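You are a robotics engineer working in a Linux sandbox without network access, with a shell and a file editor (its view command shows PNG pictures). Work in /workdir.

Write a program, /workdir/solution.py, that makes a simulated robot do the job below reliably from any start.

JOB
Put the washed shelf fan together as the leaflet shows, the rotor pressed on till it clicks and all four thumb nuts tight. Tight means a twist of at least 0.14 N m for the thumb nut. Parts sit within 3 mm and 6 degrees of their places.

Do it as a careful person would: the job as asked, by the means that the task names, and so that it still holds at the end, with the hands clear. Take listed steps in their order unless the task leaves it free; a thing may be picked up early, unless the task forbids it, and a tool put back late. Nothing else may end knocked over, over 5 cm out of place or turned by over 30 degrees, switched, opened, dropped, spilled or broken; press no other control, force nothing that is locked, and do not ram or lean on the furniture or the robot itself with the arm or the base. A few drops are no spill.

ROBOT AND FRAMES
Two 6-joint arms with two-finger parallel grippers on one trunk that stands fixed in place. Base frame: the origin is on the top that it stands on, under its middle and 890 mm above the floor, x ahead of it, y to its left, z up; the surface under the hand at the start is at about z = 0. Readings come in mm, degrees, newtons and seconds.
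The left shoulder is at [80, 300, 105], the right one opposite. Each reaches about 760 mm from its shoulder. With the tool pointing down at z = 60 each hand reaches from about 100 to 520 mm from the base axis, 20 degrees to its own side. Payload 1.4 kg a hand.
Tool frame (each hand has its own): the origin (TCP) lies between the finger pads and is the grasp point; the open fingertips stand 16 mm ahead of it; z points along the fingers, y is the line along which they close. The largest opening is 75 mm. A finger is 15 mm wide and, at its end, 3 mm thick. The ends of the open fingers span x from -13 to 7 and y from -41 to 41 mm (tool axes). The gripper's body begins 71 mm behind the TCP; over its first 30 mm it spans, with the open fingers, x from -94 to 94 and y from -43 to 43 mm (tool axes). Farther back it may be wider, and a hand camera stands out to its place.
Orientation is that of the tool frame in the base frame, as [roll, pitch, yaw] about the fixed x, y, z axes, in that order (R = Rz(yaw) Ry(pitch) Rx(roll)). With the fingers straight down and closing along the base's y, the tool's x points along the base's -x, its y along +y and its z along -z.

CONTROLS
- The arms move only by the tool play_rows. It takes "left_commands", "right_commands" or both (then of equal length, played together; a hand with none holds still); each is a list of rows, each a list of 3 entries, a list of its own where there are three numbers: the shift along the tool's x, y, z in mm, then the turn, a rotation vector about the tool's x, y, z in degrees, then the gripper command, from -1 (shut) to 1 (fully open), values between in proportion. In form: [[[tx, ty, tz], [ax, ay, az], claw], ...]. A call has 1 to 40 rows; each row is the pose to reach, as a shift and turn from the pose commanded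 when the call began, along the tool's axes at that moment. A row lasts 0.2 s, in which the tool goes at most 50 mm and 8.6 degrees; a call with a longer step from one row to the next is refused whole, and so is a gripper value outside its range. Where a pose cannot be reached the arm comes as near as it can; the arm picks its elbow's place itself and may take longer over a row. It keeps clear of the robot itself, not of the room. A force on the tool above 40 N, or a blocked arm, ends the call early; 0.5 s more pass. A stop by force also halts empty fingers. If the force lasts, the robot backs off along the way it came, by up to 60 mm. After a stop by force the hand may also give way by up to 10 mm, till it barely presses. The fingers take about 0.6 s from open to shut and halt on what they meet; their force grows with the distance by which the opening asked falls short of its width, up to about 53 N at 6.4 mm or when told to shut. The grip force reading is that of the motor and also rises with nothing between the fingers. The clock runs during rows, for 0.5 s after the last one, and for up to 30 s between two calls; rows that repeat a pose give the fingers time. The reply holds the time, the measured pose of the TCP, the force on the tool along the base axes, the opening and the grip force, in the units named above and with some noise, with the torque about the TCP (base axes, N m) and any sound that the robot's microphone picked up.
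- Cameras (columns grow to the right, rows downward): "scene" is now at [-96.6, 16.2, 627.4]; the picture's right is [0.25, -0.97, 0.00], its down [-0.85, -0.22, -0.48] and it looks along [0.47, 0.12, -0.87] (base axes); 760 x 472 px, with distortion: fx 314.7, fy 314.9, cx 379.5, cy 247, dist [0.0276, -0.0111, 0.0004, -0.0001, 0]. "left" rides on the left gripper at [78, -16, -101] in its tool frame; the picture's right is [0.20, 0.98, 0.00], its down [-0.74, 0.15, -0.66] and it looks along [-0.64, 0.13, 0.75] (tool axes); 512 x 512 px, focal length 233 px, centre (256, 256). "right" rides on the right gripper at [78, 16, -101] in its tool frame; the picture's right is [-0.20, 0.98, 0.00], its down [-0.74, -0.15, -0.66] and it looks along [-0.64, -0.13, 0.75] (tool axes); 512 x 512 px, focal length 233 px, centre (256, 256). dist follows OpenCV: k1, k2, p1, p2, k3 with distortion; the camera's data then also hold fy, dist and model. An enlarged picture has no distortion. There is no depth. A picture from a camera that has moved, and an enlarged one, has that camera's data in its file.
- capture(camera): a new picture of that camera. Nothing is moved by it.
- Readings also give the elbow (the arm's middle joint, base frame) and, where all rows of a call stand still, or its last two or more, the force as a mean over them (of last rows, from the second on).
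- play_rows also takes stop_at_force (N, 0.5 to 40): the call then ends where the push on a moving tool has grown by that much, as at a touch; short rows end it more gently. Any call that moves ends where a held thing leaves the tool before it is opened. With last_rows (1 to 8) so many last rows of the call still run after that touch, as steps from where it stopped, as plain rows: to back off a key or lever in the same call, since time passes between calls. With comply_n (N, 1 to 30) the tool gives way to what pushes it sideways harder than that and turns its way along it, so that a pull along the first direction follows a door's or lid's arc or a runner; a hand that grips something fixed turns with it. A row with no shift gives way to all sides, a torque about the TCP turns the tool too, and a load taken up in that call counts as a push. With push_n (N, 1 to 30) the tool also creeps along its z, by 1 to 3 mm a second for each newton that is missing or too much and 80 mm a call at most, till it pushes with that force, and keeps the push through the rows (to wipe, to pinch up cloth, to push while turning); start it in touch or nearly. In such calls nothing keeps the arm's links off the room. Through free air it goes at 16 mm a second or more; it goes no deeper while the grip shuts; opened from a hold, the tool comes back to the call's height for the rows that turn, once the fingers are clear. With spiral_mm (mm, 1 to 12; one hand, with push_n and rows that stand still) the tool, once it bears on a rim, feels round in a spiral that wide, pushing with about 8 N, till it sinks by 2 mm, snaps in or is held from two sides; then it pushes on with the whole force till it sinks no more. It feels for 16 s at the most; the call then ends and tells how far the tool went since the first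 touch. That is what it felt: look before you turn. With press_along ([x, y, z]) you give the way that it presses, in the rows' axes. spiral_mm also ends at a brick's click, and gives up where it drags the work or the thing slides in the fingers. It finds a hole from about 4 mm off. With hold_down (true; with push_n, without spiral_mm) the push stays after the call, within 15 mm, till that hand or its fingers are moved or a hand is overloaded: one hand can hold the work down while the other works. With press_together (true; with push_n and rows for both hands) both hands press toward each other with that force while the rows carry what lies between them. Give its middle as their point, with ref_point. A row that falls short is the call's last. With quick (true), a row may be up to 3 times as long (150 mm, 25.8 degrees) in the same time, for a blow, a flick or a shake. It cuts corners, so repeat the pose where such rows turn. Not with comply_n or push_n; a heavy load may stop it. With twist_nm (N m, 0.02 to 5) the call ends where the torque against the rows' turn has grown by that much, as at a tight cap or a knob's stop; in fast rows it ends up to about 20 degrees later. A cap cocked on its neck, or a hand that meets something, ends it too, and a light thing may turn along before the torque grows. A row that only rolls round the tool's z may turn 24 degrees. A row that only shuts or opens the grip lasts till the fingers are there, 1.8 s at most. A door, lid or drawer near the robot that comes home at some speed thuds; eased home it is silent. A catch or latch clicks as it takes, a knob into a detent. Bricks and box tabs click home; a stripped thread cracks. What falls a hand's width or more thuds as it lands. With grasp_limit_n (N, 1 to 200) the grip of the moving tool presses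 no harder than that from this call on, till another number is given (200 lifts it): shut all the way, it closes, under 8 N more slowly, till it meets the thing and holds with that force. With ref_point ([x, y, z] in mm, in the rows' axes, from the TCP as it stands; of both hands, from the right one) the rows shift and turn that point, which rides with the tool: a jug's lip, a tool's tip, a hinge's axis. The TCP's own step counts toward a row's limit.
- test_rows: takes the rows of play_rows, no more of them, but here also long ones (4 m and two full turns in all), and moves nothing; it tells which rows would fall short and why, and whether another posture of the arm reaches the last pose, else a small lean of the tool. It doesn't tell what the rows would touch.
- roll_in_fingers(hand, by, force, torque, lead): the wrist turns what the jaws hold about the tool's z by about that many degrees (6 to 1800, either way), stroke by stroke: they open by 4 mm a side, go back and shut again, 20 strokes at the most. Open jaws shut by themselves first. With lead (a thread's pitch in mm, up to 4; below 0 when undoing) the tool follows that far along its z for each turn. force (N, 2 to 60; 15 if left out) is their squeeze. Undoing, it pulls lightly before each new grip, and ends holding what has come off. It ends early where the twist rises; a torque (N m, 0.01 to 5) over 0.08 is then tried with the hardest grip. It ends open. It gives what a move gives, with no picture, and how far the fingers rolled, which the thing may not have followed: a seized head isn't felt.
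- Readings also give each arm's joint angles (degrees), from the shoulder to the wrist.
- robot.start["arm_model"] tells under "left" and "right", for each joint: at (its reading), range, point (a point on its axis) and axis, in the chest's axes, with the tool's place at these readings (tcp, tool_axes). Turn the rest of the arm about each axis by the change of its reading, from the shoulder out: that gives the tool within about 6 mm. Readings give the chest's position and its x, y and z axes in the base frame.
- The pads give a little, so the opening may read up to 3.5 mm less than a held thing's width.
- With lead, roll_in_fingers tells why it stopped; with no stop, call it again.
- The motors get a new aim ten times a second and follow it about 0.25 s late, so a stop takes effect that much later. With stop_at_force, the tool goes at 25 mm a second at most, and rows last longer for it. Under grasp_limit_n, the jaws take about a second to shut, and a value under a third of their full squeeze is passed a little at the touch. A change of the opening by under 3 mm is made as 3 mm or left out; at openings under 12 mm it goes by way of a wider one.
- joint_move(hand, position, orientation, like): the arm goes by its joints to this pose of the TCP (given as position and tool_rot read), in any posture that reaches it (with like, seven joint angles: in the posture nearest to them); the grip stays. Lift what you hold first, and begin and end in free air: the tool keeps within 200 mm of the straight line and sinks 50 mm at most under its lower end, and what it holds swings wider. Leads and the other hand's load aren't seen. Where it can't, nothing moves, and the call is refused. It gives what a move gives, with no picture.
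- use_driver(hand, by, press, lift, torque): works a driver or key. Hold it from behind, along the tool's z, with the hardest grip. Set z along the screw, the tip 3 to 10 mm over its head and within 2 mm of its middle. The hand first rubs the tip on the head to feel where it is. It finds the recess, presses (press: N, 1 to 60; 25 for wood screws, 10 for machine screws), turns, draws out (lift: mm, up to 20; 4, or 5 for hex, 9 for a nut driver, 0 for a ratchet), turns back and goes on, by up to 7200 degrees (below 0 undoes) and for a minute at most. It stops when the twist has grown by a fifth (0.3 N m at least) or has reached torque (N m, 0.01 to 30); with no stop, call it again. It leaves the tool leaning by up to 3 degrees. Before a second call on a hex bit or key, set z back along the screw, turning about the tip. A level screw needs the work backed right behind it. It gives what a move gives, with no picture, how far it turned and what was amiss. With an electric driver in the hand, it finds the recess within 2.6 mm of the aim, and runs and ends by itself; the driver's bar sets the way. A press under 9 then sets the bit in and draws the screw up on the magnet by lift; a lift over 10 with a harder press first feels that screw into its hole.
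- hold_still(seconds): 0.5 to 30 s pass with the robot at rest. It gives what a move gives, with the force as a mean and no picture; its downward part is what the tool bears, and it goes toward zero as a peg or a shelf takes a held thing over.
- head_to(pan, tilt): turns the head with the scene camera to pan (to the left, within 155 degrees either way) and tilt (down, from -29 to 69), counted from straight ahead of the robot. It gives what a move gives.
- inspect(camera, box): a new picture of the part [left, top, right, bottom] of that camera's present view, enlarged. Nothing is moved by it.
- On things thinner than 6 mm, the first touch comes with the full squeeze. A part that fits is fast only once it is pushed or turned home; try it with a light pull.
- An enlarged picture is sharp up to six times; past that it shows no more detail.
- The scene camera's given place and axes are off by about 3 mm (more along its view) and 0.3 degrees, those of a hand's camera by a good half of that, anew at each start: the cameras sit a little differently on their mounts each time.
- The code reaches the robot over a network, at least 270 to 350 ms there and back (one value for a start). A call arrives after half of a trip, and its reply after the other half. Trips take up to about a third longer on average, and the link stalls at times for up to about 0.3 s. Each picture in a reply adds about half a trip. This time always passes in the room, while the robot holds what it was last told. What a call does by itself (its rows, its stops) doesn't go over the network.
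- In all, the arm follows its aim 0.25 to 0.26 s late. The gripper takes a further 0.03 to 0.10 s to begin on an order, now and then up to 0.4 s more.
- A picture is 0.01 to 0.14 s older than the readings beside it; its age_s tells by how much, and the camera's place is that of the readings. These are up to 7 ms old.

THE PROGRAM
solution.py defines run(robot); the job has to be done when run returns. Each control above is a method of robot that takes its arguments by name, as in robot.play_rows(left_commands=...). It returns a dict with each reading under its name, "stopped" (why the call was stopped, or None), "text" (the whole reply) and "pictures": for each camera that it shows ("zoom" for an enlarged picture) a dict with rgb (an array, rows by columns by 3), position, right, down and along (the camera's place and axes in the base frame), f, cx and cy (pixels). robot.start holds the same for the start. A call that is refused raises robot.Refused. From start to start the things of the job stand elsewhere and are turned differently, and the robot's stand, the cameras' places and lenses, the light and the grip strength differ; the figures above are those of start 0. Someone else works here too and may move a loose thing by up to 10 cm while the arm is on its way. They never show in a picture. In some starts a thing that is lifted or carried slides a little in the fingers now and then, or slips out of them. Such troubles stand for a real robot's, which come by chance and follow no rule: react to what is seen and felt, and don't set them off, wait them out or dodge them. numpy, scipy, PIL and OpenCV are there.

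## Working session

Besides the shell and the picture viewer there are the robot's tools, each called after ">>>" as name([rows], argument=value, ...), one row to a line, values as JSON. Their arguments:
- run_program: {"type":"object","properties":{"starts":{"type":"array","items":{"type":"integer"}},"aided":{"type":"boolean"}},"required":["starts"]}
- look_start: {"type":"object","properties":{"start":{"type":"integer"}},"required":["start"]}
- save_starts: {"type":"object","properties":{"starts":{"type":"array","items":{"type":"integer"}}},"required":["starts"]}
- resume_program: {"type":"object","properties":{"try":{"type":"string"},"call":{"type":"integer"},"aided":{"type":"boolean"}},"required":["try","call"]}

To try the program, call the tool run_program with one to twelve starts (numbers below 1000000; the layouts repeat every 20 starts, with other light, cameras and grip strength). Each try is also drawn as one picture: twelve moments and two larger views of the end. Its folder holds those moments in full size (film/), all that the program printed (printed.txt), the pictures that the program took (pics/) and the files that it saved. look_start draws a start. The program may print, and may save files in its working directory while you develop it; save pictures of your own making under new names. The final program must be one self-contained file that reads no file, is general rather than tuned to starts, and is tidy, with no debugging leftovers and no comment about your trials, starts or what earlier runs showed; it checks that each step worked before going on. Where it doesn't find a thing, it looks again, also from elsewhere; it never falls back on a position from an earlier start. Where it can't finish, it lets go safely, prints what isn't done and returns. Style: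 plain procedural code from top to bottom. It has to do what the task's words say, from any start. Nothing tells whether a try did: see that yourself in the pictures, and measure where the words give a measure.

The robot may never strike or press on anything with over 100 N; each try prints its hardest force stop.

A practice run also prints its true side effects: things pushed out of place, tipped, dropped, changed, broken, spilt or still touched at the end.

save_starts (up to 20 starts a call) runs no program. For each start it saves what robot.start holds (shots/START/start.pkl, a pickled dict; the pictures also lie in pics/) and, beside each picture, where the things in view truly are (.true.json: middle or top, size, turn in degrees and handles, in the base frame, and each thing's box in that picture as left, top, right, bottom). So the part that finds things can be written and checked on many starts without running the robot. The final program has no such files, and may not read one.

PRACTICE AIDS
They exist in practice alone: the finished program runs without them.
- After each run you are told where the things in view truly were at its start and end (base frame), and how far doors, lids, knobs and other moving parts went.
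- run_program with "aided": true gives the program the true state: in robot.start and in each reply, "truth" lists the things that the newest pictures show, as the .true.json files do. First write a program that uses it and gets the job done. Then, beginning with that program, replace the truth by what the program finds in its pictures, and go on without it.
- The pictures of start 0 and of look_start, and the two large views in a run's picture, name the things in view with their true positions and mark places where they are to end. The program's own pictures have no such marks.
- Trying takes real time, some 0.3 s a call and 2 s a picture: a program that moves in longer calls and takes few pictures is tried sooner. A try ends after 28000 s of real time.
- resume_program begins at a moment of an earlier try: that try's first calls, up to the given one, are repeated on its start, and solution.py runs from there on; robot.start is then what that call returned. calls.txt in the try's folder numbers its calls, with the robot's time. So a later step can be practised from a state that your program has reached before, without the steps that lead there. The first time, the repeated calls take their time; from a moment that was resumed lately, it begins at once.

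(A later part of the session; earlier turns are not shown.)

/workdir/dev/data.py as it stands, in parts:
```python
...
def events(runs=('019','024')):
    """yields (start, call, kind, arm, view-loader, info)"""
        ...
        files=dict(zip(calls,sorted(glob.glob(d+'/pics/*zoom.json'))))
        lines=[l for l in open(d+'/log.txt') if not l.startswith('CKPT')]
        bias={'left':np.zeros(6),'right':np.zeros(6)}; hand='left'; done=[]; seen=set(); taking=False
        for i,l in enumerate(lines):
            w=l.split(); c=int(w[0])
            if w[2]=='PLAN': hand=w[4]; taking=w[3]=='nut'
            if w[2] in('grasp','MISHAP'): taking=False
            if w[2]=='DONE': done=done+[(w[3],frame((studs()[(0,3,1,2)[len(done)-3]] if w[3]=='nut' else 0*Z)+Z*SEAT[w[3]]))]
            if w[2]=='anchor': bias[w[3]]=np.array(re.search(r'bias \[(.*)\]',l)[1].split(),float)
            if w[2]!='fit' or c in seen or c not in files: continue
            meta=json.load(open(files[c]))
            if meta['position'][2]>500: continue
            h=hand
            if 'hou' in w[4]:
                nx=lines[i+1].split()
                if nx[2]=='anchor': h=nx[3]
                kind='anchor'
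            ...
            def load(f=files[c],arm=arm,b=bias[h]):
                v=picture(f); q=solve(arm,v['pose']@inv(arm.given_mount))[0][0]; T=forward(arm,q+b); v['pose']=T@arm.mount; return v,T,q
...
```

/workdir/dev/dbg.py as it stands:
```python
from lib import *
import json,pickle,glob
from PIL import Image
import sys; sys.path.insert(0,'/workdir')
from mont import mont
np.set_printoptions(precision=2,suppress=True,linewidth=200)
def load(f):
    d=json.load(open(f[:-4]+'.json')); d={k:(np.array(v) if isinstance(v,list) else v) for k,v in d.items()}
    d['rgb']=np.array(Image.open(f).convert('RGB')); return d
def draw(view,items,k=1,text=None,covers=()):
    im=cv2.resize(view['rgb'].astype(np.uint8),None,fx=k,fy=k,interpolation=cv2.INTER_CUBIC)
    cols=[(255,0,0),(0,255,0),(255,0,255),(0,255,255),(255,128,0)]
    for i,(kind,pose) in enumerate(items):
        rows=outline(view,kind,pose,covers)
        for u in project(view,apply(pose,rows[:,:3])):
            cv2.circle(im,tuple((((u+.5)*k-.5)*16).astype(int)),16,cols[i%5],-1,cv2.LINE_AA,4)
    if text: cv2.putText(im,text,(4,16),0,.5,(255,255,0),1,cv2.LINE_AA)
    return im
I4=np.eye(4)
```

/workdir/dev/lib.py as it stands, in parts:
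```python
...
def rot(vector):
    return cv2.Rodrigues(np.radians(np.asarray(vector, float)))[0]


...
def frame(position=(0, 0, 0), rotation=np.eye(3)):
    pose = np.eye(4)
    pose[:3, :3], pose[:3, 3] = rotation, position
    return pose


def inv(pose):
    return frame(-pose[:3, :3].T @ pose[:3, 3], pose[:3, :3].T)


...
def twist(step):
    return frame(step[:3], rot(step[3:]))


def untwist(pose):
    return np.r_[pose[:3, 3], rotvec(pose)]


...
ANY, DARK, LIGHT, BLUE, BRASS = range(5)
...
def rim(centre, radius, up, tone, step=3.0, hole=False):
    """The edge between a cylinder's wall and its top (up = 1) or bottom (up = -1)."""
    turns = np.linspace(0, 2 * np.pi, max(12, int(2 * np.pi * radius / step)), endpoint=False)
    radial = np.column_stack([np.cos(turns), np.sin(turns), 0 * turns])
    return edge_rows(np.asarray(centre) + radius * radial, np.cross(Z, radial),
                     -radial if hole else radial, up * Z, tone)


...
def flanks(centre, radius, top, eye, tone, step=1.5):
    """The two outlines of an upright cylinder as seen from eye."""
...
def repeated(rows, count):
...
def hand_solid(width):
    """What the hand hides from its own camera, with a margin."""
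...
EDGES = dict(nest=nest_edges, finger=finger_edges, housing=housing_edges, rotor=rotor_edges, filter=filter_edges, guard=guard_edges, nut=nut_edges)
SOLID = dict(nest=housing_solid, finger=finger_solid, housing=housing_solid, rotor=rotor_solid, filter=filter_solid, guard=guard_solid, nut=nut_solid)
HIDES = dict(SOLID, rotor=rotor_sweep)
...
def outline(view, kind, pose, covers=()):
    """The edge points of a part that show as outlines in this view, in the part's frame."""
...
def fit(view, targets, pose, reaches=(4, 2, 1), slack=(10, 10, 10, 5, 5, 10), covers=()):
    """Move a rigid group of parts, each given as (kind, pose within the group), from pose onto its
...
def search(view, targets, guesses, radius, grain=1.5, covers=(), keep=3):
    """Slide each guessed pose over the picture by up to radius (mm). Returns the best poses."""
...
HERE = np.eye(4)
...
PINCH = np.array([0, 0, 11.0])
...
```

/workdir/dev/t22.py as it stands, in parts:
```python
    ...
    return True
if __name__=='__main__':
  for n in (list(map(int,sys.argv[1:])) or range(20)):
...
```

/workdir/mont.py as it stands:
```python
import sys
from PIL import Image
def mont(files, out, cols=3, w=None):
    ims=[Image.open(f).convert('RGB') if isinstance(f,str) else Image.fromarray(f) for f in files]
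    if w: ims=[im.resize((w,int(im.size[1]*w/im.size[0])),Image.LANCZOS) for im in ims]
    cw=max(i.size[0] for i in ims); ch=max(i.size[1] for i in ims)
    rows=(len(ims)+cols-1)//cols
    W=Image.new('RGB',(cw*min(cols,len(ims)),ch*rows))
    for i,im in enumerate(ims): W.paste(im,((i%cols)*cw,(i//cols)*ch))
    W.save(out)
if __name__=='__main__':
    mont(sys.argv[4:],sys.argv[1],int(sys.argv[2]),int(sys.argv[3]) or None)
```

```bash
cd /workdir/runs; grep -h "fit .* .*hou" 024_start*/log.txt | awk '{print $5, $6}' | sort | awk '{a[$1]=a[$1]" "$2} END{for(k in a) print k":"a[k]}' | cut -c1-1500; grep -n "anchor\|hou" 024_start68/log.txt | tail -40
```

```text
hou+nes: 0.13 0.14 0.14 0.15 0.15 0.15 0.15 0.16 0.17 0.17 0.17 0.17 0.18 0.18 0.18 0.19 0.21 0.21 0.22 0.22 0.23 0.23 0.23 0.23 0.24 0.24 0.24 0.24 0.24 0.24 0.24 0.25 0.25 0.35 0.35 0.36 0.36 0.36 0.44 0.44 0.45 0.45 0.45 0.45 0.45 0.46 0.46 0.46 0.46 0.46 0.47 0.47 0.47 0.47 0.48 0.48 0.48 0.48 0.48 0.48 0.48 0.48 0.49 0.49 0.49 0.49 0.53 0.53 0.55 0.55 0.58 0.61 0.63 0.63 0.64 0.66 0.66 0.66 0.67 0.67 0.68 0.69 0.69 0.70 0.71 0.71 0.72 0.72 0.73 0.73 0.74 0.75 0.75 0.76 0.76 0.76 0.77 0.77 0.77 0.77 0.77 0.77 0.78 0.78 0.78 0.79 0.79 0.79 0.79 0.79 0.79 0.79 0.79 0.79 0.80 0.80 0.80 0.80 0.80 0.81 0.81 0.81 0.81 0.81 0.82 0.82 0.82 0.82 0.82 0.83 0.83 0.83 0.83 0.83 0.83 0.83 0.83 0.83 0.83 0.83 0.86 0.86 0.87 0.88 0.89 0.89
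fil+hou+nes: 0.25 0.30 0.35 0.37 0.40 0.58 0.59 0.64 0.66 0.67 0.67 0.67 0.67 0.68 0.69 0.69 0.69 0.70 0.70 0.71 0.71 0.72 0.72 0.72 0.73 0.73 0.73 0.74 0.75 0.76 0.76 0.76 0.76 0.76 0.77 0.78 0.78 0.79 0.79 0.81 0.81
fil+gua+hou+nes: 0.32 0.34 0.34 0.34 0.34 0.35 0.35 0.35 0.35 0.36 0.37 0.37 0.38 0.38 0.38 0.39 0.39 0.43 0.43 0.44 0.44 0.44 0.44 0.44 0.45 0.46 0.48 0.49 0.51 0.52 0.52 0.52 0.52 0.52 0.53 0.54 0.54 0.54 0.55 0.55 0.55 0.56 0.56 0.56 0.56 0.56 0.56 0.57 0.57 0.58 0.58 0.58 0.58 0.58 0.58 0.58 0.59 0.59 0.59 0.59 0.59 0.60 0.60 0.60 0.60 0.60 0.60 0.61 0.61 0.61 0.61 0.61 0.61 0.61 0.62 0.62 0.62 0.62 0.62 0.63 0.63 0.63 0.63 0.63 0.63 0.64 0.64 0.64 0.64 0.64 0.64 0.64 0.65 0.65 0.65 0.65 0.66 0.66 0.66 0.66 0.66 0.66 0.67 0.67 0.67 0.67 0.67 0.67 0.67 0.67 0.67 0.67 0.68 0.68 0.68 0.68 0.68 0.69 0.69 0.69 0.69 0.69 0.69 0.69 0.69 0.70 0.70 0.70 0.70 0.70 0.70 0.70 0.70 0.71 0.71 0.71 0.71 0.72 0.72 0.72 0.72 0.72 0.72 0.73 0.73 0.74 0.75 0.76 0.76 0.76 0.76 0.76 0.76 0.80 0.80 0.80 0.80 0.81 0.81 0.82 0.83
57:  49   83.4       fit 29 hou+nes 0.61 [-0.2 -1.7  4.   0.5 -0.4 -0.5]
58:  49   83.4    anchor left [-0.6 -1.1  4.6  0.6 -0.4 -0.4] bias [ 2.3 -3.   4.7 -4.4  0.9  2.5]
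75:  63  105.1       fit 31 hou+nes 0.82 [-1.   1.5 -2.8 -0.   0.3 -0.2]
76:  63  105.1    anchor left [-1.   1.6 -2.8  0.1  0.4 -0.2] bias [ 2.5 -2.9  3.9 -4.   1.2  2.9]
77:  65  107.2       fit 32 hou+nes 0.81 [ 0.3  0.4  0.2  0.  -0.1  0.2]
78:  65  107.2    anchor left [ 0.2  0.5  0.2  0.1 -0.   0.2] bias [ 2.6 -2.9  4.  -4.1  1.2  2.8]
93:  87  146.4       fit 38 fil+hou+nes 0.81 [ 0.6 -1.7  0.6 -0.2  0.6 -0.4]
94:  87  146.4    anchor right [ 0.3 -2.1  0.9 -0.4  0.8 -0.5] bias [ 2.5 -1.5  2.3 -2.5  0.6 -1.5]
100:  90  149.9       fit 40 fil+hou+nes 0.72 [-0.9  1.9 -1.4  0.2 -0.2  0.2]
101:  90  149.9    anchor right [-1.1  1.7 -1.2  0.1 -0.1  0.1] bias [ 2.2 -1.5  1.9 -2.1  0.5 -1.7]
102:  92  152.1       fit 41 fil+hou+nes 0.69 [ 0.6 -0.  -0.2  0.3 -0.1  0.1]
103:  92  152.1    anchor right [ 0.5 -0.3 -0.   0.1 -0.   0. ] bias [ 2.3 -1.4  1.7 -1.9  0.6 -1.6]
122: 118  195.6       fit 47 fil+gua+hou+nes 0.58 [ 1.  -1.6  1.7  0.8  0.5  0.3]
123: 118  195.6    anchor left [ 1.  -1.5  1.8  0.9  0.5  0.2] bias [ 2.4 -4.9  7.1 -6.3  0.9  2.4]
148: 132  217.3       fit 59 fil+gua+hou+nes 0.53 [-1.3  2.1 -0.2 -0.5 -0.2 -0. ]
149: 132  217.3    anchor left [-1.4  2.1 -0.2 -0.5 -0.1 -0. ] bias [ 2.5 -3.6  5.3 -5.3  1.1  2.5]
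150: 134  219.4       fit 60 fil+gua+hou+nes 0.54 [ 0.2  0.5 -0.2 -0.2 -0.1  0. ]
151: 134  219.4    anchor left [ 0.1  0.5 -0.2 -0.2 -0.1  0. ] bias [ 2.6 -3.2  4.7 -4.9  1.1  2.5]
161: 149  248.6       fit 62 fil+gua+hou+nes 0.60 [ 3.3 -6.4 -1.1  0.2  0.1  0.6]
162: 149  248.6    anchor right [ 3.4 -6.4 -1.1  0.2  0.1  0.6] bias [ 3.6 -0.  -0.1 -1.3  0.7  0.3]
179: 178  341.2       fit 64 fil+gua+hou+nes 0.56 [-1.9  2.3  0.9 -0.4 -0.7 -0.9]
180: 178  341.2    anchor right [-1.8  2.2  0.9 -0.5 -0.8 -0.9] bias [ 2.3 -0.5  0.6 -1.6 -0.3 -1.9]
203: 191  365.8       fit 76 fil+gua+hou+nes 0.56 [ 1.6 -6.3 -1.8  1.  -0.5 -0.7]
204: 191  365.8    anchor left [ 1.6 -6.5 -2.   0.9 -0.4 -0.8] bias [ 1.2 -5.   7.1 -5.6  0.1  2.1]
205: 193  368.2       fit 77 fil+gua+hou+nes 0.57 [ 0.3  0.7  0.5  0.1 -0.   0. ]
206: 193  368.2    anchor left [ 0.3  0.6  0.3 -0.  -0.1 -0. ] bias [ 1.3 -4.9  7.  -5.6  0.1  2.2]
215: 206  388.6       fit 79 fil+gua+hou+nes 0.70 [ 3.2  1.1 -2.1 -0.3 -0.5  0.3]
216: 206  388.6    anchor left [ 3.3  1.  -1.9 -0.2 -0.6  0.3] bias [ 1.6 -4.4  6.  -4.5 -0.1  2.2]
233: 235  481.2       fit 81 fil+gua+hou+nes 0.67 [-1.6 -2.1  0.9  0.3  0.  -0.1]
234: 235  481.2    anchor left [-1.7 -1.9  1.1  0.4  0.1 -0.1] bias [ 1.  -4.8  6.9 -5.2 -0.3  1.7]
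259: 249  501.5       fit 93 fil+gua+hou+nes 0.34 [-2.3 15.2 -2.4 -0.5 -0.2  0.3]
260: 251  503.7       fit 94 fil+gua+hou+nes 0.34 [-1.3  3.3 -0.9  1.8 -1.   1.1]
270: 265  525.1       fit 96 fil+gua+hou+nes 0.56 [-0.   7.3 -6.8 -0.7  0.2 -0.2]
271: 265  525.1    anchor left [-0.2  7.3 -6.7 -0.7  0.4 -0.2] bias [ 2.9 -3.4  3.7 -3.2  0.4  3.8]
275: 270  532.0       fit 98 fil+gua+hou+nes 0.58 [ 0.2 -0.7 -0.4 -0.1 -0.1 -0.2]
276: 270  532.0    anchor left [ 0.  -0.7 -0.2 -0.1  0.  -0.1] bias [ 2.9 -3.4  3.7 -3.1  0.5  4. ]
328: 304  584.7       fit 128 fil+gua+hou+nes 0.59 [-1.6 -0.5 -0.7  0.4  0.1 -0.1]
329: 304  584.7    anchor left [-1.7 -0.5 -0.6  0.3  0.2 -0.1] bias [ 2.5 -3.7  4.  -3.4  0.4  3.6]
330: 306  586.9       fit 129 fil+gua+hou+nes 0.57 [-0.7  0.1 -0.2 -0.   0.  -0.1]
331: 306  586.9    anchor left [-0.8  0.1 -0.1 -0.1  0.1 -0.1] bias [ 2.5 -3.7  3.9 -3.5  0.5  3.8]
```

```bash
cd /workdir; cat dev/fits2.py; python dev/fits2.py start68:93 start68:94 start68:96 start68:98 start70:60 start70:61; sed -n 250,272p runs/024_start68/log.txt
```

```text
import sys, glob
from PIL import Image
ims=[]
for a in sys.argv[1:]:
    run,n=a.split(':'); d=sorted(glob.glob(f'/workdir/runs/*{run}'))[-1] if '_' not in run else f'/workdir/runs/{run}'
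    ims.append(Image.open(f'{d}/fits/{int(n):03d}.jpg' if n.isdigit() else f'{d}/{n}').convert('RGB'))
S=int(420 if len(ims)>4 else 560); c=min(len(ims),3 if len(ims)>4 else 2); r=-(-len(ims)//c)
o=Image.new('RGB',(c*S,r*S))
for i,im in enumerate(ims):
    im.thumbnail((S,S)); o.paste(im,(i%c*S,i//c*S))
o.save('/workdir/pics/m.png')
 242  491.9       settle [ 0.3 -1.6  0.7] [-0.3 -0.3 -0. ]
 243  493.1       settle [ 0.3 -0.9  0.8] [-0.1 -0.2 -0.2]
 244  493.1       fit 89 nut 0.98 [-1.2  0.4 -0.3 -0.6  0.9 -0. ]
 244  493.1       fit 90 nut 0.61 [ 0.5  0.5 -2.3  0.6  0.4  0. ]
 244  493.1       fit 91 nut 0.72 [-0.   2.9 -0.5 19.7  0.9  0.2]
 244  493.1      nut shares [0.98, 0.61, 0.72]
 244  493.1    grasp error [-1.5 -0.4 -0.4  0.  -0.4  0.1]
 247  497.4       fit 92 nut 0.99 [ 0.1 -0.5  0.2 -0.3 -0.2 -0. ]
 247  497.4    held 18.7 [ 1.1 -0.1  0.5  0.3  0.  -0. ]
 249  501.5       fit 93 fil+gua+hou+nes 0.34 [-2.3 15.2 -2.4 -0.5 -0.2  0.3]
 251  503.7       fit 94 fil+gua+hou+nes 0.34 [-1.3  3.3 -0.9  1.8 -1.   1.1]
 252  503.7       fit 95 nut 0.97 [-0.2  0.1  0.4 -0.2 -0.5  0. ]
 253  506.2       settle [-0.4  1.2 -2.1] [ 0.2  0.2 -0. ]
 254  507.4       settle [-1.7  2.  -1.9] [ 0.6  0.2 -0. ]
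 255  508.6       settle [-0.7  1.  -1.7] [0.3 0.2 0. ]
 256  509.9       settle [0.  0.2 0.1] [ 0.  -0.1 -0.1]
 257  511.9    gate 64 [0. 0.] [ 0.  -0.4] 57.8 [ 0.   0.6 -0.1]
 259  514.5       touch 3 0.4 [ 1.9 -1.9  1. ]
 260  515.9       touch 7 -0.5 [-0.1  0.3  1.7]
 261  517.1    rests [-0.  -0.1 -7.3  0.1  0.2  0.1]
 265  525.1       fit 96 fil+gua+hou+nes 0.56 [-0.   7.3 -6.8 -0.7  0.2 -0.2]
 265  525.1    anchor left [-0.2  7.3 -6.7 -0.7  0.4 -0.2] bias [ 2.9 -3.4  3.7 -3.2  0.4  3.8]
 266  525.1       fit 97 nut 0.32 [ 0.5 -8.7 -1.1  0.3 -0.5 -0. ]
```

View /workdir/pics/m.png

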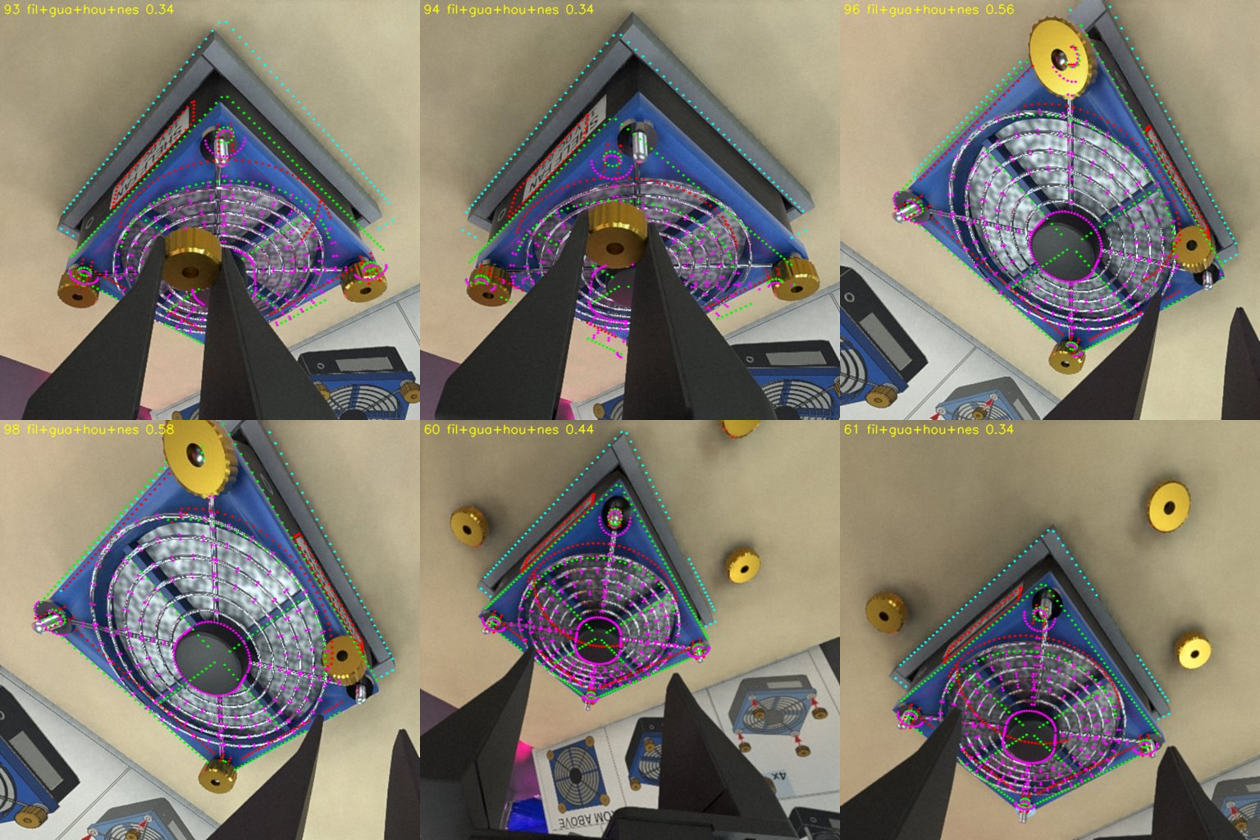

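```bash
cd /workdir/dev; mkdir -p old/v3; cp p[0-9]_*.py old/v3/; cat > t26.py <<'E'
from data import *
from dbg import draw
import time, sys
np.set_printoptions(precision=2,suppress=True,linewidth=200)
E=[e for e in events() if e.kind=='anchor' and 'gua' in e.name]
print(len(E))
def knob_edges(eye):
    d=D; corner = np.array([52.5, 52.5, d['gt']])
    return np.vstack([repeated([rim(corner, d['ge'], 1, ANY, 3)], 4), rim([0, 0, d['gz'] - .5], d['gk'], 1, DARK, 2.5), rim([0, 0, d['gb']], d['gk'], -1, DARK, 2.5),flanks([0, 0, 2], d['gk'], 13, eye, DARK,2.5)])
lib.EDGES['knob']=knob_edges; lib.SOLID['knob']=guard_solid
FIL=frame(Z*38); GUA=frame(Z*49)
def covers_of(e,T,w=30):
    return [(hand_solid(19),T),(hand_solid(33),T)]+[(HIDES[k],e.job.housing@p) for k,p in e.done if k in('rotor','nut')]+[(nut_solid,T@frame(PINCH+Z*8,rot(Y*180)))]
if __name__=='__main__':
  out={}
  for e in E[::3]:
    v,T,q=e.load(); cov=covers_of(e,T)
    off=np.array(re.search(r'\[(.*)\]',e.line)[1].split(),float)
    P=e.job.housing@twist(off)
    t0=time.time()
    P,s=fit(v,[('housing',HERE),('filter',FIL),('guard',GUA)],P,(1.5,1,.7),(1.5,1.5,1,.4,.4,1),cov)
    r=[]
    for k,p in (('housing',HERE),('nest',HERE),('filter',FIL),('knob',GUA),('guard',GUA)):
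        oc=cov+[(SOLID[kk],P@pp) for kk,pp in (('housing',HERE),('filter',FIL),('guard',GUA)) if kk!=k and not (k=='knob' and kk=='guard')]
        N,sn=fit(v,[(k,HERE)],P@p,(2,1.2,.7),(1.,1.,.3,.01,.01,1),oc)
        r.append('%s %d %.2f %s'%(k[:3],len(outline(v,k,N,oc)),sn,untwist(inv(P@p)@N)[[0,1,2,5]].round(1)))
    print(e.start,e.n,e.share,'%.2f'%s,*r,'%.1fs'%(time.time()-t0))
E
python t26.py
```

```text
251
40 47 0.66 0.67 hou 84 0.76 [-0.1 -0.2  0.   0. ] nes 37 0.95 [ 0.2  0.9  0.  -0.3] fil 214 0.52 [ 0.  -0.  -0.1 -0.1] kno 71 0.77 [ 0.2  0.2 -0.   0. ] gua 408 0.74 [ 0.1  0.1 -0.  -0. ] 0.3s
40 58 0.65 0.65 hou 32 0.65 [ 0.1 -0.4  0.   0.1] nes 38 0.52 [-0.2  0.3 -0.  -0.4] fil 275 0.55 [-0.  -0.2 -0.2  0.1] kno 76 0.72 [0.  0.2 0.  0.2] gua 489 0.76 [0.1 0.2 0.  0.1] 0.3s
40 64 0.61 0.60 hou 24 0.66 [ 0.4 -0.   0.   0.4] nes 43 0.48 [ 0.1  0.8 -0.  -0.2] fil 223 0.57 [-0.  -0.1 -0.1  0. ] kno 70 0.62 [ 0.   0.3 -0.  -0.1] gua 414 0.68 [ 0.1  0.3 -0.  -0. ] 0.3s
40 76 0.6 0.63 hou 21 0.63 [0.2 0.4 0.  0.2] nes 30 0.22 [ 0.   0.2 -0.  -0.1] fil 252 0.61 [-0.1  0.9 -0.2 -0.3] kno 68 0.72 [-0.  -0.2 -0.1 -0.1] gua 462 0.77 [-0.  -0.   0.1 -0.2] 0.3s
40 81 0.75 0.70 hou 18 0.73 [ 0.1  0.6  0.  -0.3] nes 4 0.00 [0. 0. 0. 0.] fil 157 0.71 [ 0.1 -0.  -0.1 -0. ] kno 60 0.86 [-0.  0.  0.  0.] gua 351 0.73 [-0.   0.   0.1  0. ] 0.2s
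40 92 0.61 0.59 hou 69 0.84 [-0.1  0.4  0.  -0.3] nes 3 0.00 [1.  0.1 0.  0.1] fil 236 0.51 [-0.2 -0.  -0.1  0.1] kno 62 0.61 [ 0.1  0.  -0.   0.2] gua 440 0.71 [ 0.2 -0.1  0.1  0.1] 0.3s
40 98 0.62 0.62 hou 68 0.86 [-0.1  0.4  0.  -0.3] nes 34 0.21 [ 0.4  0.3  0.  -0.2] fil 231 0.52 [-0.1 -0.  -0.3  0.1] kno 62 0.63 [ 0.1 -0.  -0.   0.1] gua 440 0.74 [ 0.2 -0.1  0.1  0.1] 0.3s
40 107 0.64 0.67 hou 12 0.00 [0. 0. 0. 0.] nes 74 0.29 [-0.1  0.   0.  -0.1] fil 145 0.68 [ 0.   0.  -0.1 -0.1] kno 36 0.82 [-0.2  0.1  0.   0.1] gua 142 0.79 [-0.3  0.3 -0.   0.1] 0.3s
40 146 0.68 0.72 hou 8 0.00 [0. 0. 0. 0.] nes 74 0.28 [ 0.2 -0.1 -0.   0.2] fil 121 0.71 [ 0.  0. -0. -0.] kno 34 0.79 [-0.1  0.   0.   0.1] gua 120 0.79 [-0.2  0.2 -0.   0. ] 0.3s
41 58 0.64 0.63 hou 68 0.90 [ 0.4  0.   0.  -0. ] nes 54 0.88 [ 0.8  0.   0.  -0.2] fil 129 0.57 [ 0. -0. -0. -0.] kno 16 0.57 [ 0.1 -0.2 -0.  -0.2] gua 181 0.67 [ 0.1  0.1  0.  -0.1] 0.2s
41 63 0.53 0.50 hou 24 0.49 [-0.1  0.5  0.  -0.4] nes 51 0.45 [ 0.2 -0.  -0.  -0.1] fil 222 0.51 [-0.6 -0.4 -0.1  0.2] kno 71 0.55 [0.  0.2 0.  0.2] gua 412 0.69 [ 0.2  0.2 -0.   0.1] 0.3s
41 74 0.67 0.66 hou 20 0.60 [ 0.  -0.3  0.   0. ] nes 46 0.73 [ 0.3 -0.5  0.  -0.2] fil 245 0.59 [ 0.2 -0.  -0.2 -0.2] kno 66 0.77 [-0.3 -0.  -0.  -0. ] gua 457 0.75 [-0.2 -0.   0.1 -0.1] 0.3s
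41 92 0.61 0.58 hou 60 0.98 [ 0.  -0.3  0.  -0.2] nes 74 0.84 [-0.2 -0.2 -0.  -0.2] fil 149 0.73 [-0.9  0.4 -0.1 -0.1] kno 27 0.89 [ 0.  -0.1  0.   0. ] gua 142 0.84 [-0.  -0.2  0.  -0.1] 0.3s
41 97 0.7 0.64 hou 9 0.00 [0. 0. 0. 0.] nes 0 0.00 [0. 0. 0. 0.] fil 143 0.78 [-0.  -0.2 -0.  -0. ] kno 55 0.73 [ 0.  0. -0.  0.] gua 326 0.62 [-0.   0.1  0.1 -0.3] 0.2s
41 120 0.58 0.56 hou 8 0.00 [0. 0. 0. 0.] nes 37 0.80 [-0.8 -0.  -0.  -0.2] fil 119 0.67 [-0.1  0.  -0.  -0. ] kno 8 0.00 [0. 0. 0. 0.] gua 173 0.61 [-0.3  0.9  0.  -0. ] 0.3s
42 53 0.73 0.72 hou 80 0.85 [-0.1  0.3  0.   0.1] nes 70 0.97 [ 0.2  0.2 -0.   0. ] fil 209 0.76 [ 0.6  0.  -0.2 -0.1] kno 73 0.83 [ 0.1  0.  -0.   0.1] gua 408 0.78 [-0.  -0.   0.1  0.1] 0.3s
42 64 0.66 0.64 hou 32 0.62 [-0.1  0.2  0.  -0. ] nes 39 0.57 [-0.   0.5  0.  -0.5] fil 281 0.55 [ 0.2 -0.  -0.3  0. ] kno 77 0.70 [-0.1  0.1 -0.1  0.1] gua 481 0.76 [-0.1  0.1 -0.1  0. ] 0.3s
42 75 0.64 0.61 hou 22 0.80 [ 0.2  0.2 -0.  -0. ] nes 52 1.00 [-0.5  0.2 -0.  -0. ] fil 245 0.67 [ 0.   0.4 -0.1  0.1] kno 67 0.79 [-0.1 -0.5  0.1  0.3] gua 460 0.81 [-0.2 -0.2  0.3  0.2] 0.3s
42 80 0.75 0.70 hou 16 0.72 [ 0.1  0.5  0.  -0.3] nes 29 1.00 [-0.1 -0.  -0.  -0.1] fil 159 0.59 [ 0.1 -0.1 -0.1 -0.2] kno 62 0.74 [-0. -0. -0.  0.] gua 366 0.78 [0.  0.1 0.1 0.1] 0.2s
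42 91 0.64 0.67 hou 60 1.00 [-0.   0.4  0.  -0.1] nes 63 0.88 [ 1.1 -0.2  0.   0.1] fil 145 0.79 [-0.1  0.9 -0.1 -0.1] kno 32 0.75 [ 0.1 -0.1  0.   0. ] gua 143 0.82 [ 0.1 -0.   0.  -0. ] 0.3s
42 96 0.64 0.70 hou 60 1.00 [ 0.  -0.2  0.   0. ] nes 37 0.90 [ 1.3 -0.9  0.1  0.1] fil 153 0.72 [-0.   0.1 -0.1 -0. ] kno 28 0.80 [-0.  -0.7  0.  -0. ] gua 144 0.82 [ 0.2 -0.8 -0.1  0. ] 0.3s
42 119 0.66 0.68 hou 64 0.98 [ 0.  -0.1  0.   0. ] nes 65 0.45 [ 0.1 -0.8 -0.   0.1] fil 144 0.63 [-0.1  0.  -0.  -0. ] kno 38 0.86 [-0.1 -0.6  0.  -0.1] gua 138 0.81 [-0.  -0.6 -0.   0.1] 0.3s
42 124 0.71 0.70 hou 69 0.87 [-0.2  0.2  0.   0.2] nes 34 0.42 [ 0.1 -0.1 -0.   0. ] fil 237 0.62 [ 0.  -0.  -0.2  0. ] kno 60 0.71 [ 0.1 -0.  -0.  -0. ] gua 443 0.78 [-0.1 -0.1  0.2  0.1] 0.3s
42 130 0.65 0.65 hou 8 0.00 [0. 0. 0. 0.] nes 74 0.72 [-0.1  0.2  0.  -0.1] fil 158 0.62 [ 0.  0. -0.  0.] kno 25 0.75 [-0.4 -0.2 -0.   0.1] gua 155 0.80 [-0.5  0.3 -0.1  0.1] 0.3s
51 47 0.6 0.57 hou 80 0.43 [-0.2 -0.1 -0.  -0.1] nes 72 1.00 [-0.7  0.2 -0.   0.2] fil 238 0.67 [ 0.2 -0.2 -0.1  0.2] kno 72 0.74 [-0.2  0.2  0.   0. ] gua 405 0.67 [-0.4  0.3  0.2 -0. ] 0.3s
51 58 0.54 0.52 hou 67 0.82 [-0.2  0.2  0.   0.1] nes 66 0.80 [ 0.8  0.6  0.  -0. ] fil 158 0.61 [ 0.4 -0.1 -0.  -0.1] kno 36 0.54 [0.3 0.3 0.  0.1] gua 172 0.55 [ 0.2  0.4 -0.1  0.6] 0.3s
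51 76 0.72 0.72 hou 16 0.85 [-0.2  0.   0.  -0.3] nes 33 0.97 [-0.2 -0.3 -0.   0.7] fil 208 0.72 [-0.  -0.1 -0.1 -0. ] kno 62 0.84 [0.1 0.1 0.  0. ] gua 436 0.78 [ 0.   0.3  0.3 -0. ] 0.3s
51 81 0.69 0.65 hou 24 0.68 [-0.4 -0.3 -0.   0.1] nes 0 0.00 [0. 0. 0. 0.] fil 159 0.71 [ 0.1 -0.6 -0.1  0.2] kno 68 0.78 [ 0.   0.  -0.   0.1] gua 355 0.75 [0.  0.1 0.1 0.2] 0.2s
51 92 0.59 0.58 hou 66 0.86 [-0.4 -0.   0.   0.1] nes 36 1.00 [0.7 0.5 0.  0.2] fil 186 0.54 [ 0.5 -0.1 -0.1  0.1] kno 59 0.66 [ 0.3  0.2 -0.   0.2] gua 437 0.67 [ 0.2  0.4 -0.1  0.1] 0.3s
51 98 0.62 0.56 hou 59 0.84 [0.  0.2 0.  0.2] nes 8 0.00 [0. 0. 0. 0.] fil 170 0.52 [ 0.   0.3 -0.  -0.2] kno 56 0.60 [ 0.   0.1 -0.   0. ] gua 429 0.62 [ 0.1  0.3 -0.1  0.2] 0.3s
61 49 0.44 0.45 hou 76 0.74 [-0.1 -0.2 -0.   0.5] nes 37 0.52 [ 0.   0.3 -0.   0.4] fil 191 0.79 [ 0.  0. -0. -0.] kno 65 0.26 [-0.1  0.  -0.  -0.3] gua 386 0.27 [ 0.3  0.1 -0.1  0.1] 0.3s
61 137 0.43 0.46 hou 76 0.83 [-0.  -0.4 -0.   0.3] nes 55 0.82 [ 0.7  0.8 -0.   0.1] fil 193 0.79 [ 0.  0. -0. -0.] kno 63 0.25 [ 0.3  0.2 -0.  -0.1] gua 381 0.28 [ 0.4  0.2 -0.   0.1] 0.3s
62 59 0.56 0.62 hou 72 0.88 [0.1 0.2 0.  0. ] nes 74 0.63 [0.5 0.4 0.  0.1] fil 169 0.61 [ 0.1 -0.2 -0.  -0.2] kno 45 0.75 [ 0.1  0.3  0.  -0. ] gua 172 0.72 [ 0.2  0.4 -0.1  0. ] 0.3s
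62 64 0.58 0.60 hou 18 0.53 [-0.   0.   0.  -0.4] nes 38 0.37 [0.3 0.7 0.  0.6] fil 157 0.63 [-0.2 -0.  -0.  -0.1] kno 21 0.67 [-0.1  0.4  0.   0.2] gua 236 0.72 [0.3 0.5 0.  0.1] 0.3s
62 79 0.8 0.73 hou 16 0.47 [-0.1  0.1  0.   0.1] nes 25 1.00 [0.2 0.  0.  0.2] fil 156 0.79 [ 0.1 -0.1 -0.2 -0.1] kno 63 0.79 [-0.  0. -0.  0.] gua 358 0.75 [-0.   0.1  0.2  0. ] 0.2s
62 94 0.65 0.68 hou 64 0.93 [ 0.   0.3  0.  -0.1] nes 71 0.85 [ 0.5 -0.3 -0.   0.6] fil 167 0.67 [-0.1  0.1 -0.   0.1] kno 30 0.71 [-0.  -0.6  0.  -0.3] gua 151 0.73 [ 0.2 -0.6 -0.  -0.2] 0.3s
62 130 0.66 0.67 hou 8 0.00 [0. 0. 0. 0.] nes 27 0.96 [ 0.5  1.  -0.   0.7] fil 213 0.72 [ 0.  -0.4  0.   0.1] kno 56 0.80 [0.  0.1 0.  0.1] gua 422 0.71 [-0.  -0.1  0.2  0.1] 0.3s
62 135 0.65 0.63 hou 8 0.00 [0. 0. 0. 0.] nes 39 0.97 [-0.   0.7  0.1  0.6] fil 195 0.63 [ 0.1 -0.2 -0.1 -0.2] kno 55 0.70 [-0.   0.4  0.  -0.1] gua 368 0.74 [-0.1  0.3 -0.1  0. ] 0.3s
63 76 0.59 0.60 hou 76 0.84 [ 0.1 -0.6  0.  -0.1] nes 44 0.91 [ 0.4 -0.8  0.   0. ] fil 238 0.61 [-0.7 -0.2 -0.1 -0.3] kno 72 0.76 [ 0.2  0.1 -0.   0. ] gua 448 0.75 [-0.1  0.1  0.1 -0.2] 0.3s
63 118 0.75 0.75 hou 16 1.00 [-0.1  0.  -0.  -0. ] nes 32 0.99 [-0.2  0.  -0.   0.8] fil 181 0.80 [ 0.1 -0.  -0.3 -0. ] kno 62 0.84 [-0.1  0.1  0.  -0. ] gua 416 0.82 [-0.   0.1  0.1  0. ] 0.2s
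63 229 0.76 0.75 hou 16 1.00 [-0.1  0.   0.  -0. ] nes 31 0.99 [-0.2  0.1  0.   0.7] fil 168 0.80 [ 0.1 -0.  -0.3 -0. ] kno 61 0.87 [-0.  0.  0. -0.] gua 399 0.80 [-0.   0.1  0.1  0.1] 0.2s
64 60 0.52 0.51 hou 76 0.62 [-0.5  0.1 -0.  -0.1] nes 42 0.65 [ 0.2 -0.1 -0.  -0. ] fil 248 0.63 [-0.1 -0.6 -0.2 -0.2] kno 71 0.51 [ 0.1  0.1 -0.  -0.2] gua 430 0.70 [ 0.5  0.2 -0.1 -0. ] 0.3s
64 65 0.52 0.49 hou 84 0.62 [-0.1  0.3  0.  -0.3] nes 55 0.76 [ 0.   0.4 -0.   0.3] fil 229 0.45 [-0.1  0.   0.  -0. ] kno 56 0.66 [ 0.7  0.1  0.  -0. ] gua 327 0.59 [ 0.5  0.   0.  -0.2] 0.3s
64 95 0.62 0.62 hou 16 0.76 [-0.1 -0.2  0.  -0.2] nes 37 0.79 [-0.3  0.4 -0.   0.4] fil 211 0.55 [-0.   0.5 -0.2 -0. ] kno 63 0.70 [-0.  -0.1 -0.   0. ] gua 445 0.77 [ 0.  -0.   0.1  0. ] 0.3s
64 111 0.58 0.62 hou 62 0.86 [-0.  -0.   0.  -0.1] nes 37 0.59 [ 0.6 -0.3  0.   0.6] fil 116 0.70 [ 0.   0.2 -0.   0.1] kno 6 0.00 [0. 0. 0. 0.] gua 168 0.63 [ 0.4 -0.3  0.  -0.3] 0.3s
64 116 0.56 0.56 hou 68 0.63 [-0.4  0.2  0.   0. ] nes 61 0.74 [ 0.3 -0.7 -0.   0.5] fil 193 0.61 [-0.   0.1 -0.1 -0. ] kno 52 0.53 [ 0.2 -0.   0.   0.1] gua 312 0.66 [ 0.4 -0.2  0.   0.2] 0.3s
64 134 0.59 0.54 hou 8 0.00 [0. 0. 0. 0.] nes 57 0.73 [-0.6  0.5  0.   0.6] fil 192 0.52 [ 0.1 -0.  -0.  -0.1] kno 55 0.56 [-0.1  0.6  0.  -0.1] gua 390 0.62 [-0.4  0.5 -0.  -0.1] 0.3s
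65 59 0.64 0.69 hou 72 0.95 [ 0.  -0.   0.  -0.1] nes 74 0.54 [ 0.   0.2 -0.   0.2] fil 158 0.66 [-0.4 -0.  -0.1  0. ] kno 44 0.86 [0.1 0.2 0.  0.2] gua 159 0.85 [ 0.2  0.3 -0.   0.2] 0.3s
65 64 0.69 0.67 hou 20 0.63 [-0.2  0.1 -0.   0.2] nes 37 0.58 [0.1 0.6 0.  0. ] fil 151 0.66 [-0.2  0.  -0.1 -0. ] kno 17 0.61 [ 0.2  0.  -0.   0.1] gua 220 0.73 [0.2 0.  0.1 0. ] 0.3s
65 78 0.52 0.53 hou 21 0.69 [ 0.5  0.3  0.  -0.1] nes 43 0.81 [-0.1  0.3 -0.   0.5] fil 241 0.61 [-0.   0.8 -0.1 -0. ] kno 66 0.72 [-0.  -0.5  0.1 -0. ] gua 456 0.63 [-0.  -0.3  0.3  0. ] 0.3s
65 94 0.46 0.44 hou 83 0.86 [-0.   0.3  0.  -0.4] nes 74 0.89 [ 0.7 -0.2 -0.   0.3] fil 216 0.52 [-1.   0.2  0.1 -0.3] kno 38 0.42 [ 0.1 -0.   0.   0.2] gua 270 0.52 [-0.4 -0.6  0.1 -0.3] 0.3s
65 99 0.54 0.54 hou 68 0.57 [0.  0.4 0.  0.1] nes 49 0.86 [0.4 0.1 0.  1. ] fil 188 0.58 [-0.3  0.3  0.   0.5] kno 40 0.74 [ 0.3 -0.   0.  -0.1] gua 282 0.61 [ 0.2 -0.2  0.   0. ] 0.3s
65 114 0.66 0.59 hou 8 0.00 [0. 0. 0. 0.] nes 63 0.77 [-0.1  0.8  0.   0.7] fil 160 0.68 [ 0.1  0.   0.  -0.1] kno 25 0.71 [-0.5 -0.1  0.  -0.2] gua 157 0.67 [-0.7  0.1  0.   0. ] 0.3s
66 60 0.55 0.54 hou 72 0.92 [-0.1  0.2 -0.  -0.3] nes 74 0.56 [0.1 0.6 0.  0.2] fil 155 0.70 [-0.7 -0.5  0.  -0.6] kno 43 0.74 [ 0.6  0.4  0.1 -0.2] gua 155 0.61 [0.2 0.4 0.  0.1] 0.3s
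66 65 0.61 0.58 hou 16 0.50 [ 0.2 -0.1  0.   0. ] nes 37 0.45 [ 0.   0.6  0.  -0.1] fil 151 0.61 [ 0.  0. -0.  0.] kno 17 0.31 [ 0.  -0.1  0.  -0.1] gua 213 0.65 [0.3 0.5 0.1 0.5] 0.3s
66 79 0.62 0.63 hou 20 0.91 [ 0.3  0.3  0.  -0.1] nes 44 0.75 [ 0.   0.3 -0.   0.3] fil 244 0.60 [-0.1  0.2 -0.1  0.1] kno 65 0.70 [-0.  -0.4 -0.   0.1] gua 456 0.79 [-0.1 -0.4  0.   0. ] 0.3s
66 95 0.63 0.65 hou 68 0.95 [-0.1  0.3  0.  -0.3] nes 36 0.50 [ 0.4 -0.3 -0.   0.3] fil 237 0.62 [-0.2 -0.1 -0.4  0. ] kno 62 0.72 [ 0.1 -0.  -0.  -0. ] gua 443 0.75 [ 0.2 -0.  -0.   0.1] 0.3s
66 100 0.7 0.68 hou 70 0.87 [-0.   0.6  0.   0.1] nes 54 0.57 [ 0.2 -0.1 -0.   0.2] fil 189 0.68 [ 0.   0.  -0.2  0.1] kno 42 0.66 [ 0.3  0.1  0.  -0. ] gua 279 0.77 [ 0.3 -0.1 -0.  -0. ] 0.3s
66 139 0.61 0.68 hou 8 0.00 [0. 0. 0. 0.] nes 51 0.65 [-0.8  0.7  0.   0.6] fil 150 0.74 [-0. -0. -0. -0.] kno 25 0.84 [-0.3  0.2  0.   0.2] gua 155 0.72 [-0.3  0.4 -0.1  0.2] 0.3s
68 47 0.58 0.56 hou 116 0.87 [-0.1  1.2  0.  -0. ] nes 37 1.00 [-0.2 -0.  -0.   0. ] fil 217 0.54 [-1.   0.9  0.  -0.1] kno 75 0.79 [ 0.  -0.1 -0.  -0.1] gua 416 0.77 [-0.  -0.   0.1 -0. ] 0.2s
68 62 0.6 0.60 hou 32 0.51 [-0.2  0.2  0.  -0.1] nes 7 0.00 [ 0.1  0.9  0.  -0.1] fil 279 0.60 [-0.1 -0.  -0.2  0.1] kno 74 0.68 [0.  0.1 0.  0.1] gua 487 0.66 [ 0.1 -0.   0.1  0.1] 0.2s
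68 77 0.57 0.57 hou 24 0.73 [-0.1  0.5  0.   0.1] nes 38 0.76 [-0.   0.3 -0.   0.5] fil 246 0.55 [ 0.   0.2  0.  -0.1] kno 67 0.72 [ 0.  -0.5  0.1 -0.2] gua 463 0.60 [-0.  -0.1  0.   0. ] 0.3s
68 93 0.34 0.32 hou 76 0.65 [-0.4  0.1 -0.  -0.3] nes 74 0.40 [-0.1 -0.  -0.  -0.2] fil 215 0.23 [ 0.1 -0.1 -0.   0.1] kno 28 0.39 [-0.1  0.  -0.   0.3] gua 271 0.40 [ 0.3 -0.   0.   0.2] 0.3s
68 98 0.58 0.59 hou 69 0.78 [-0.   0.1  0.  -0. ] nes 16 0.69 [ 1.  -0.3  0.   0.3] fil 242 0.41 [-0.3  0.3 -0.2  0. ] kno 61 0.73 [-0.  -0.1 -0.   0.1] gua 444 0.73 [ 0.2 -0.1 -0.2  0.1] 0.3s
69 46 0.73 0.71 hou 80 0.89 [-0.4  0.5 -0.   0.3] nes 72 0.98 [ 0.3 -0.1 -0.  -0. ] fil 244 0.66 [-0.   0.  -0.2  0.1] kno 72 0.82 [ 0.3 -0.1 -0.1  0.1] gua 409 0.76 [ 0.2 -0.1  0.   0.1] 0.3s
69 70 0.6 0.55 hou 68 0.85 [-0.8  0.4  0.   0.1] nes 74 0.61 [ 0.2  0.7  0.  -0.1] fil 172 0.60 [ 0.  -0.1 -0.  -0.1] kno 37 0.59 [ 0.2  0.1  0.  -0. ] gua 168 0.65 [ 0.2  0.2 -0.1 -0.1] 0.3s
69 85 0.69 0.67 hou 16 0.98 [-0.1  0.4  0.  -0.1] nes 38 0.91 [-0.4  0.   0.   0.6] fil 213 0.54 [-0.1  0.4 -0.   0.1] kno 63 0.84 [ 0.  -0.1 -0.  -0. ] gua 444 0.80 [ 0.  -0.1  0.1 -0. ] 0.3s
69 94 0.69 0.69 hou 68 0.74 [-0.4  0.6 -0.  -0.1] nes 48 0.79 [ 0.2  0.6 -0.   0.8] fil 200 0.72 [ 0.   0.  -0.2 -0.1] kno 60 0.73 [ 0.1 -0.   0.  -0. ] gua 442 0.76 [ 0.1  0.   0.1 -0.1] 0.3s
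69 112 0.72 0.68 hou 64 0.53 [-0.5  0.7  0.  -0.1] nes 44 0.87 [ 0.5  0.2 -0.   0.5] fil 182 0.74 [ 0.  -0.  -0.2 -0.1] kno 57 0.73 [0.1 0.  0.  0.1] gua 431 0.73 [ 0.1  0.   0.2 -0.1] 0.3s
69 130 0.8 0.80 hou 8 0.00 [0. 0. 0. 0.] nes 0 0.00 [0. 0. 0. 0.] fil 116 0.87 [-0.1  0.1 -0.2 -0. ] kno 53 0.84 [-0.  -0.   0.   0.1] gua 308 0.80 [ 0.1 -0.   0.2 -0.1] 0.2s
70 58 0.64 0.63 hou 80 0.61 [-0.5 -0.1 -0.  -0. ] nes 63 0.93 [-0.2  0.  -0.  -0.1] fil 212 0.57 [-0.7 -0.1 -0.2 -0.1] kno 76 0.85 [ 0.2  0.1 -0.1 -0. ] gua 411 0.78 [0.  0.1 0.1 0. ] 0.3s
70 62 0.39 0.37 hou 76 0.55 [-0.8  0.3 -0.  -0.1] nes 50 0.33 [ 0.   0.   0.  -0.4] fil 248 0.38 [-0.3  0.6  0.   0.5] kno 70 0.31 [-0.1 -0.   0.  -0. ] gua 428 0.42 [-0.1  0.   0.1 -0.1] 0.3s
70 66 0.34 0.28 hou 76 0.33 [-0.1 -0.3  0.  -0. ] nes 61 0.56 [-0.9 -0.1 -0.  -0.3] fil 226 0.25 [-0.5 -0.   0.  -0.6] kno 30 0.15 [ 0.1  0.1 -0.   0.3] gua 271 0.34 [-0.1 -0.3 -0.  -0. ] 0.3s
70 70 0.32 0.30 hou 72 0.27 [-0.1 -0.   0.   0. ] nes 65 0.11 [-0.1 -0.1 -0.   0.2] fil 242 0.18 [ 0.3 -0.1 -0.   0.1] kno 66 0.20 [-0.1  0.  -0.   0. ] gua 387 0.39 [ 0.2  0.  -0.1 -0.2] 0.3s
70 73 0.62 0.62 hou 32 0.80 [-0.4  0.  -0.   0.1] nes 42 0.59 [-0.5 -0.2  0.  -0. ] fil 293 0.48 [-0.6 -0.4 -0.2  0.1] kno 77 0.85 [-0.   0.2 -0.1  0.1] gua 489 0.81 [-0.   0.2 -0.1 -0. ] 0.3s
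70 77 0.44 0.38 hou 76 0.76 [-1.2  0.  -0.  -0.4] nes 49 0.49 [ 0.  -0.   0.  -0.7] fil 248 0.31 [ 0.2  0.5 -0.   0.6] kno 71 0.32 [ 0.1 -0.1  0.  -0.1] gua 424 0.45 [ 0.  -0.   0.  -0.2] 0.3s
70 81 0.35 0.30 hou 76 0.49 [-0.1  0.2  0.   0.4] nes 60 0.72 [-0.3  0.1 -0.   0.4] fil 224 0.20 [-0.1  0.  -0.   0.2] kno 29 0.39 [-0.3 -0.2  0.   0. ] gua 279 0.39 [-0.3 -0.3  0.  -0.5] 0.3s
70 85 0.38 0.35 hou 76 0.51 [-0.   0.3 -0.  -0.1] nes 59 0.70 [-0.4  0.5 -0.  -0.6] fil 241 0.43 [-0.8 -0.1  0.   0. ] kno 68 0.27 [ 0.2  0.2 -0.  -0.1] gua 397 0.35 [ 0.3  0.1 -0.   0.2] 0.3s
71 47 0.68 0.67 hou 77 0.90 [-0.5 -0.4 -0.   0.2] nes 72 0.94 [ 0.4 -0.4 -0.   0.1] fil 241 0.68 [-0.3  0.1 -0.1  0.1] kno 73 0.83 [ 0.2 -0.1 -0.  -0.1] gua 405 0.79 [ 0.2 -0.1  0.  -0. ] 0.3s
71 62 0.64 0.63 hou 55 0.89 [-0.1  0.1 -0.  -0.2] nes 74 0.50 [0.1 0.3 0.  0.4] fil 153 0.69 [ 0.  -0.1 -0.1 -0.1] kno 32 0.73 [ 0.4  0.2 -0.   0.1] gua 182 0.75 [ 0.4  0.4 -0.  -0. ] 0.3s
71 77 0.69 0.70 hou 16 0.85 [-0.1  0.1  0.  -0. ] nes 40 0.89 [ 0.2 -0.1 -0.   0.7] fil 216 0.68 [-0.1  0.2 -0.4 -0. ] kno 64 0.85 [-0.  -0.  -0.  -0.1] gua 446 0.83 [ 0. -0.  0.  0.] 0.2s
71 93 0.71 0.72 hou 60 1.00 [ 0.  -0.1  0.  -0. ] nes 64 0.71 [ 0.2 -0.2 -0.   0.4] fil 124 0.67 [-0.   0.3 -0.1  0. ] kno 8 0.00 [0. 0. 0. 0.] gua 165 0.79 [ 0.4 -0.2  0.1 -0.2] 0.3s
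71 98 0.73 0.71 hou 68 0.93 [-0. -0.  0.  0.] nes 57 0.82 [ 0.6 -0.3 -0.   0.6] fil 184 0.70 [ 0.   0.2 -0.2 -0. ] kno 50 0.72 [ 0.2  0.  -0.  -0. ] gua 304 0.75 [ 0.3 -0.1 -0.  -0. ] 0.3s
71 133 0.68 0.66 hou 8 0.00 [0. 0. 0. 0.] nes 46 0.76 [-0.1 -0.  -0.1  0.4] fil 182 0.66 [ 0.1 -0.1 -0.1 -0. ] kno 54 0.68 [-0.1  0.3 -0.  -0.1] gua 364 0.72 [-0.1  0.3 -0.1 -0.1] 0.3s
```

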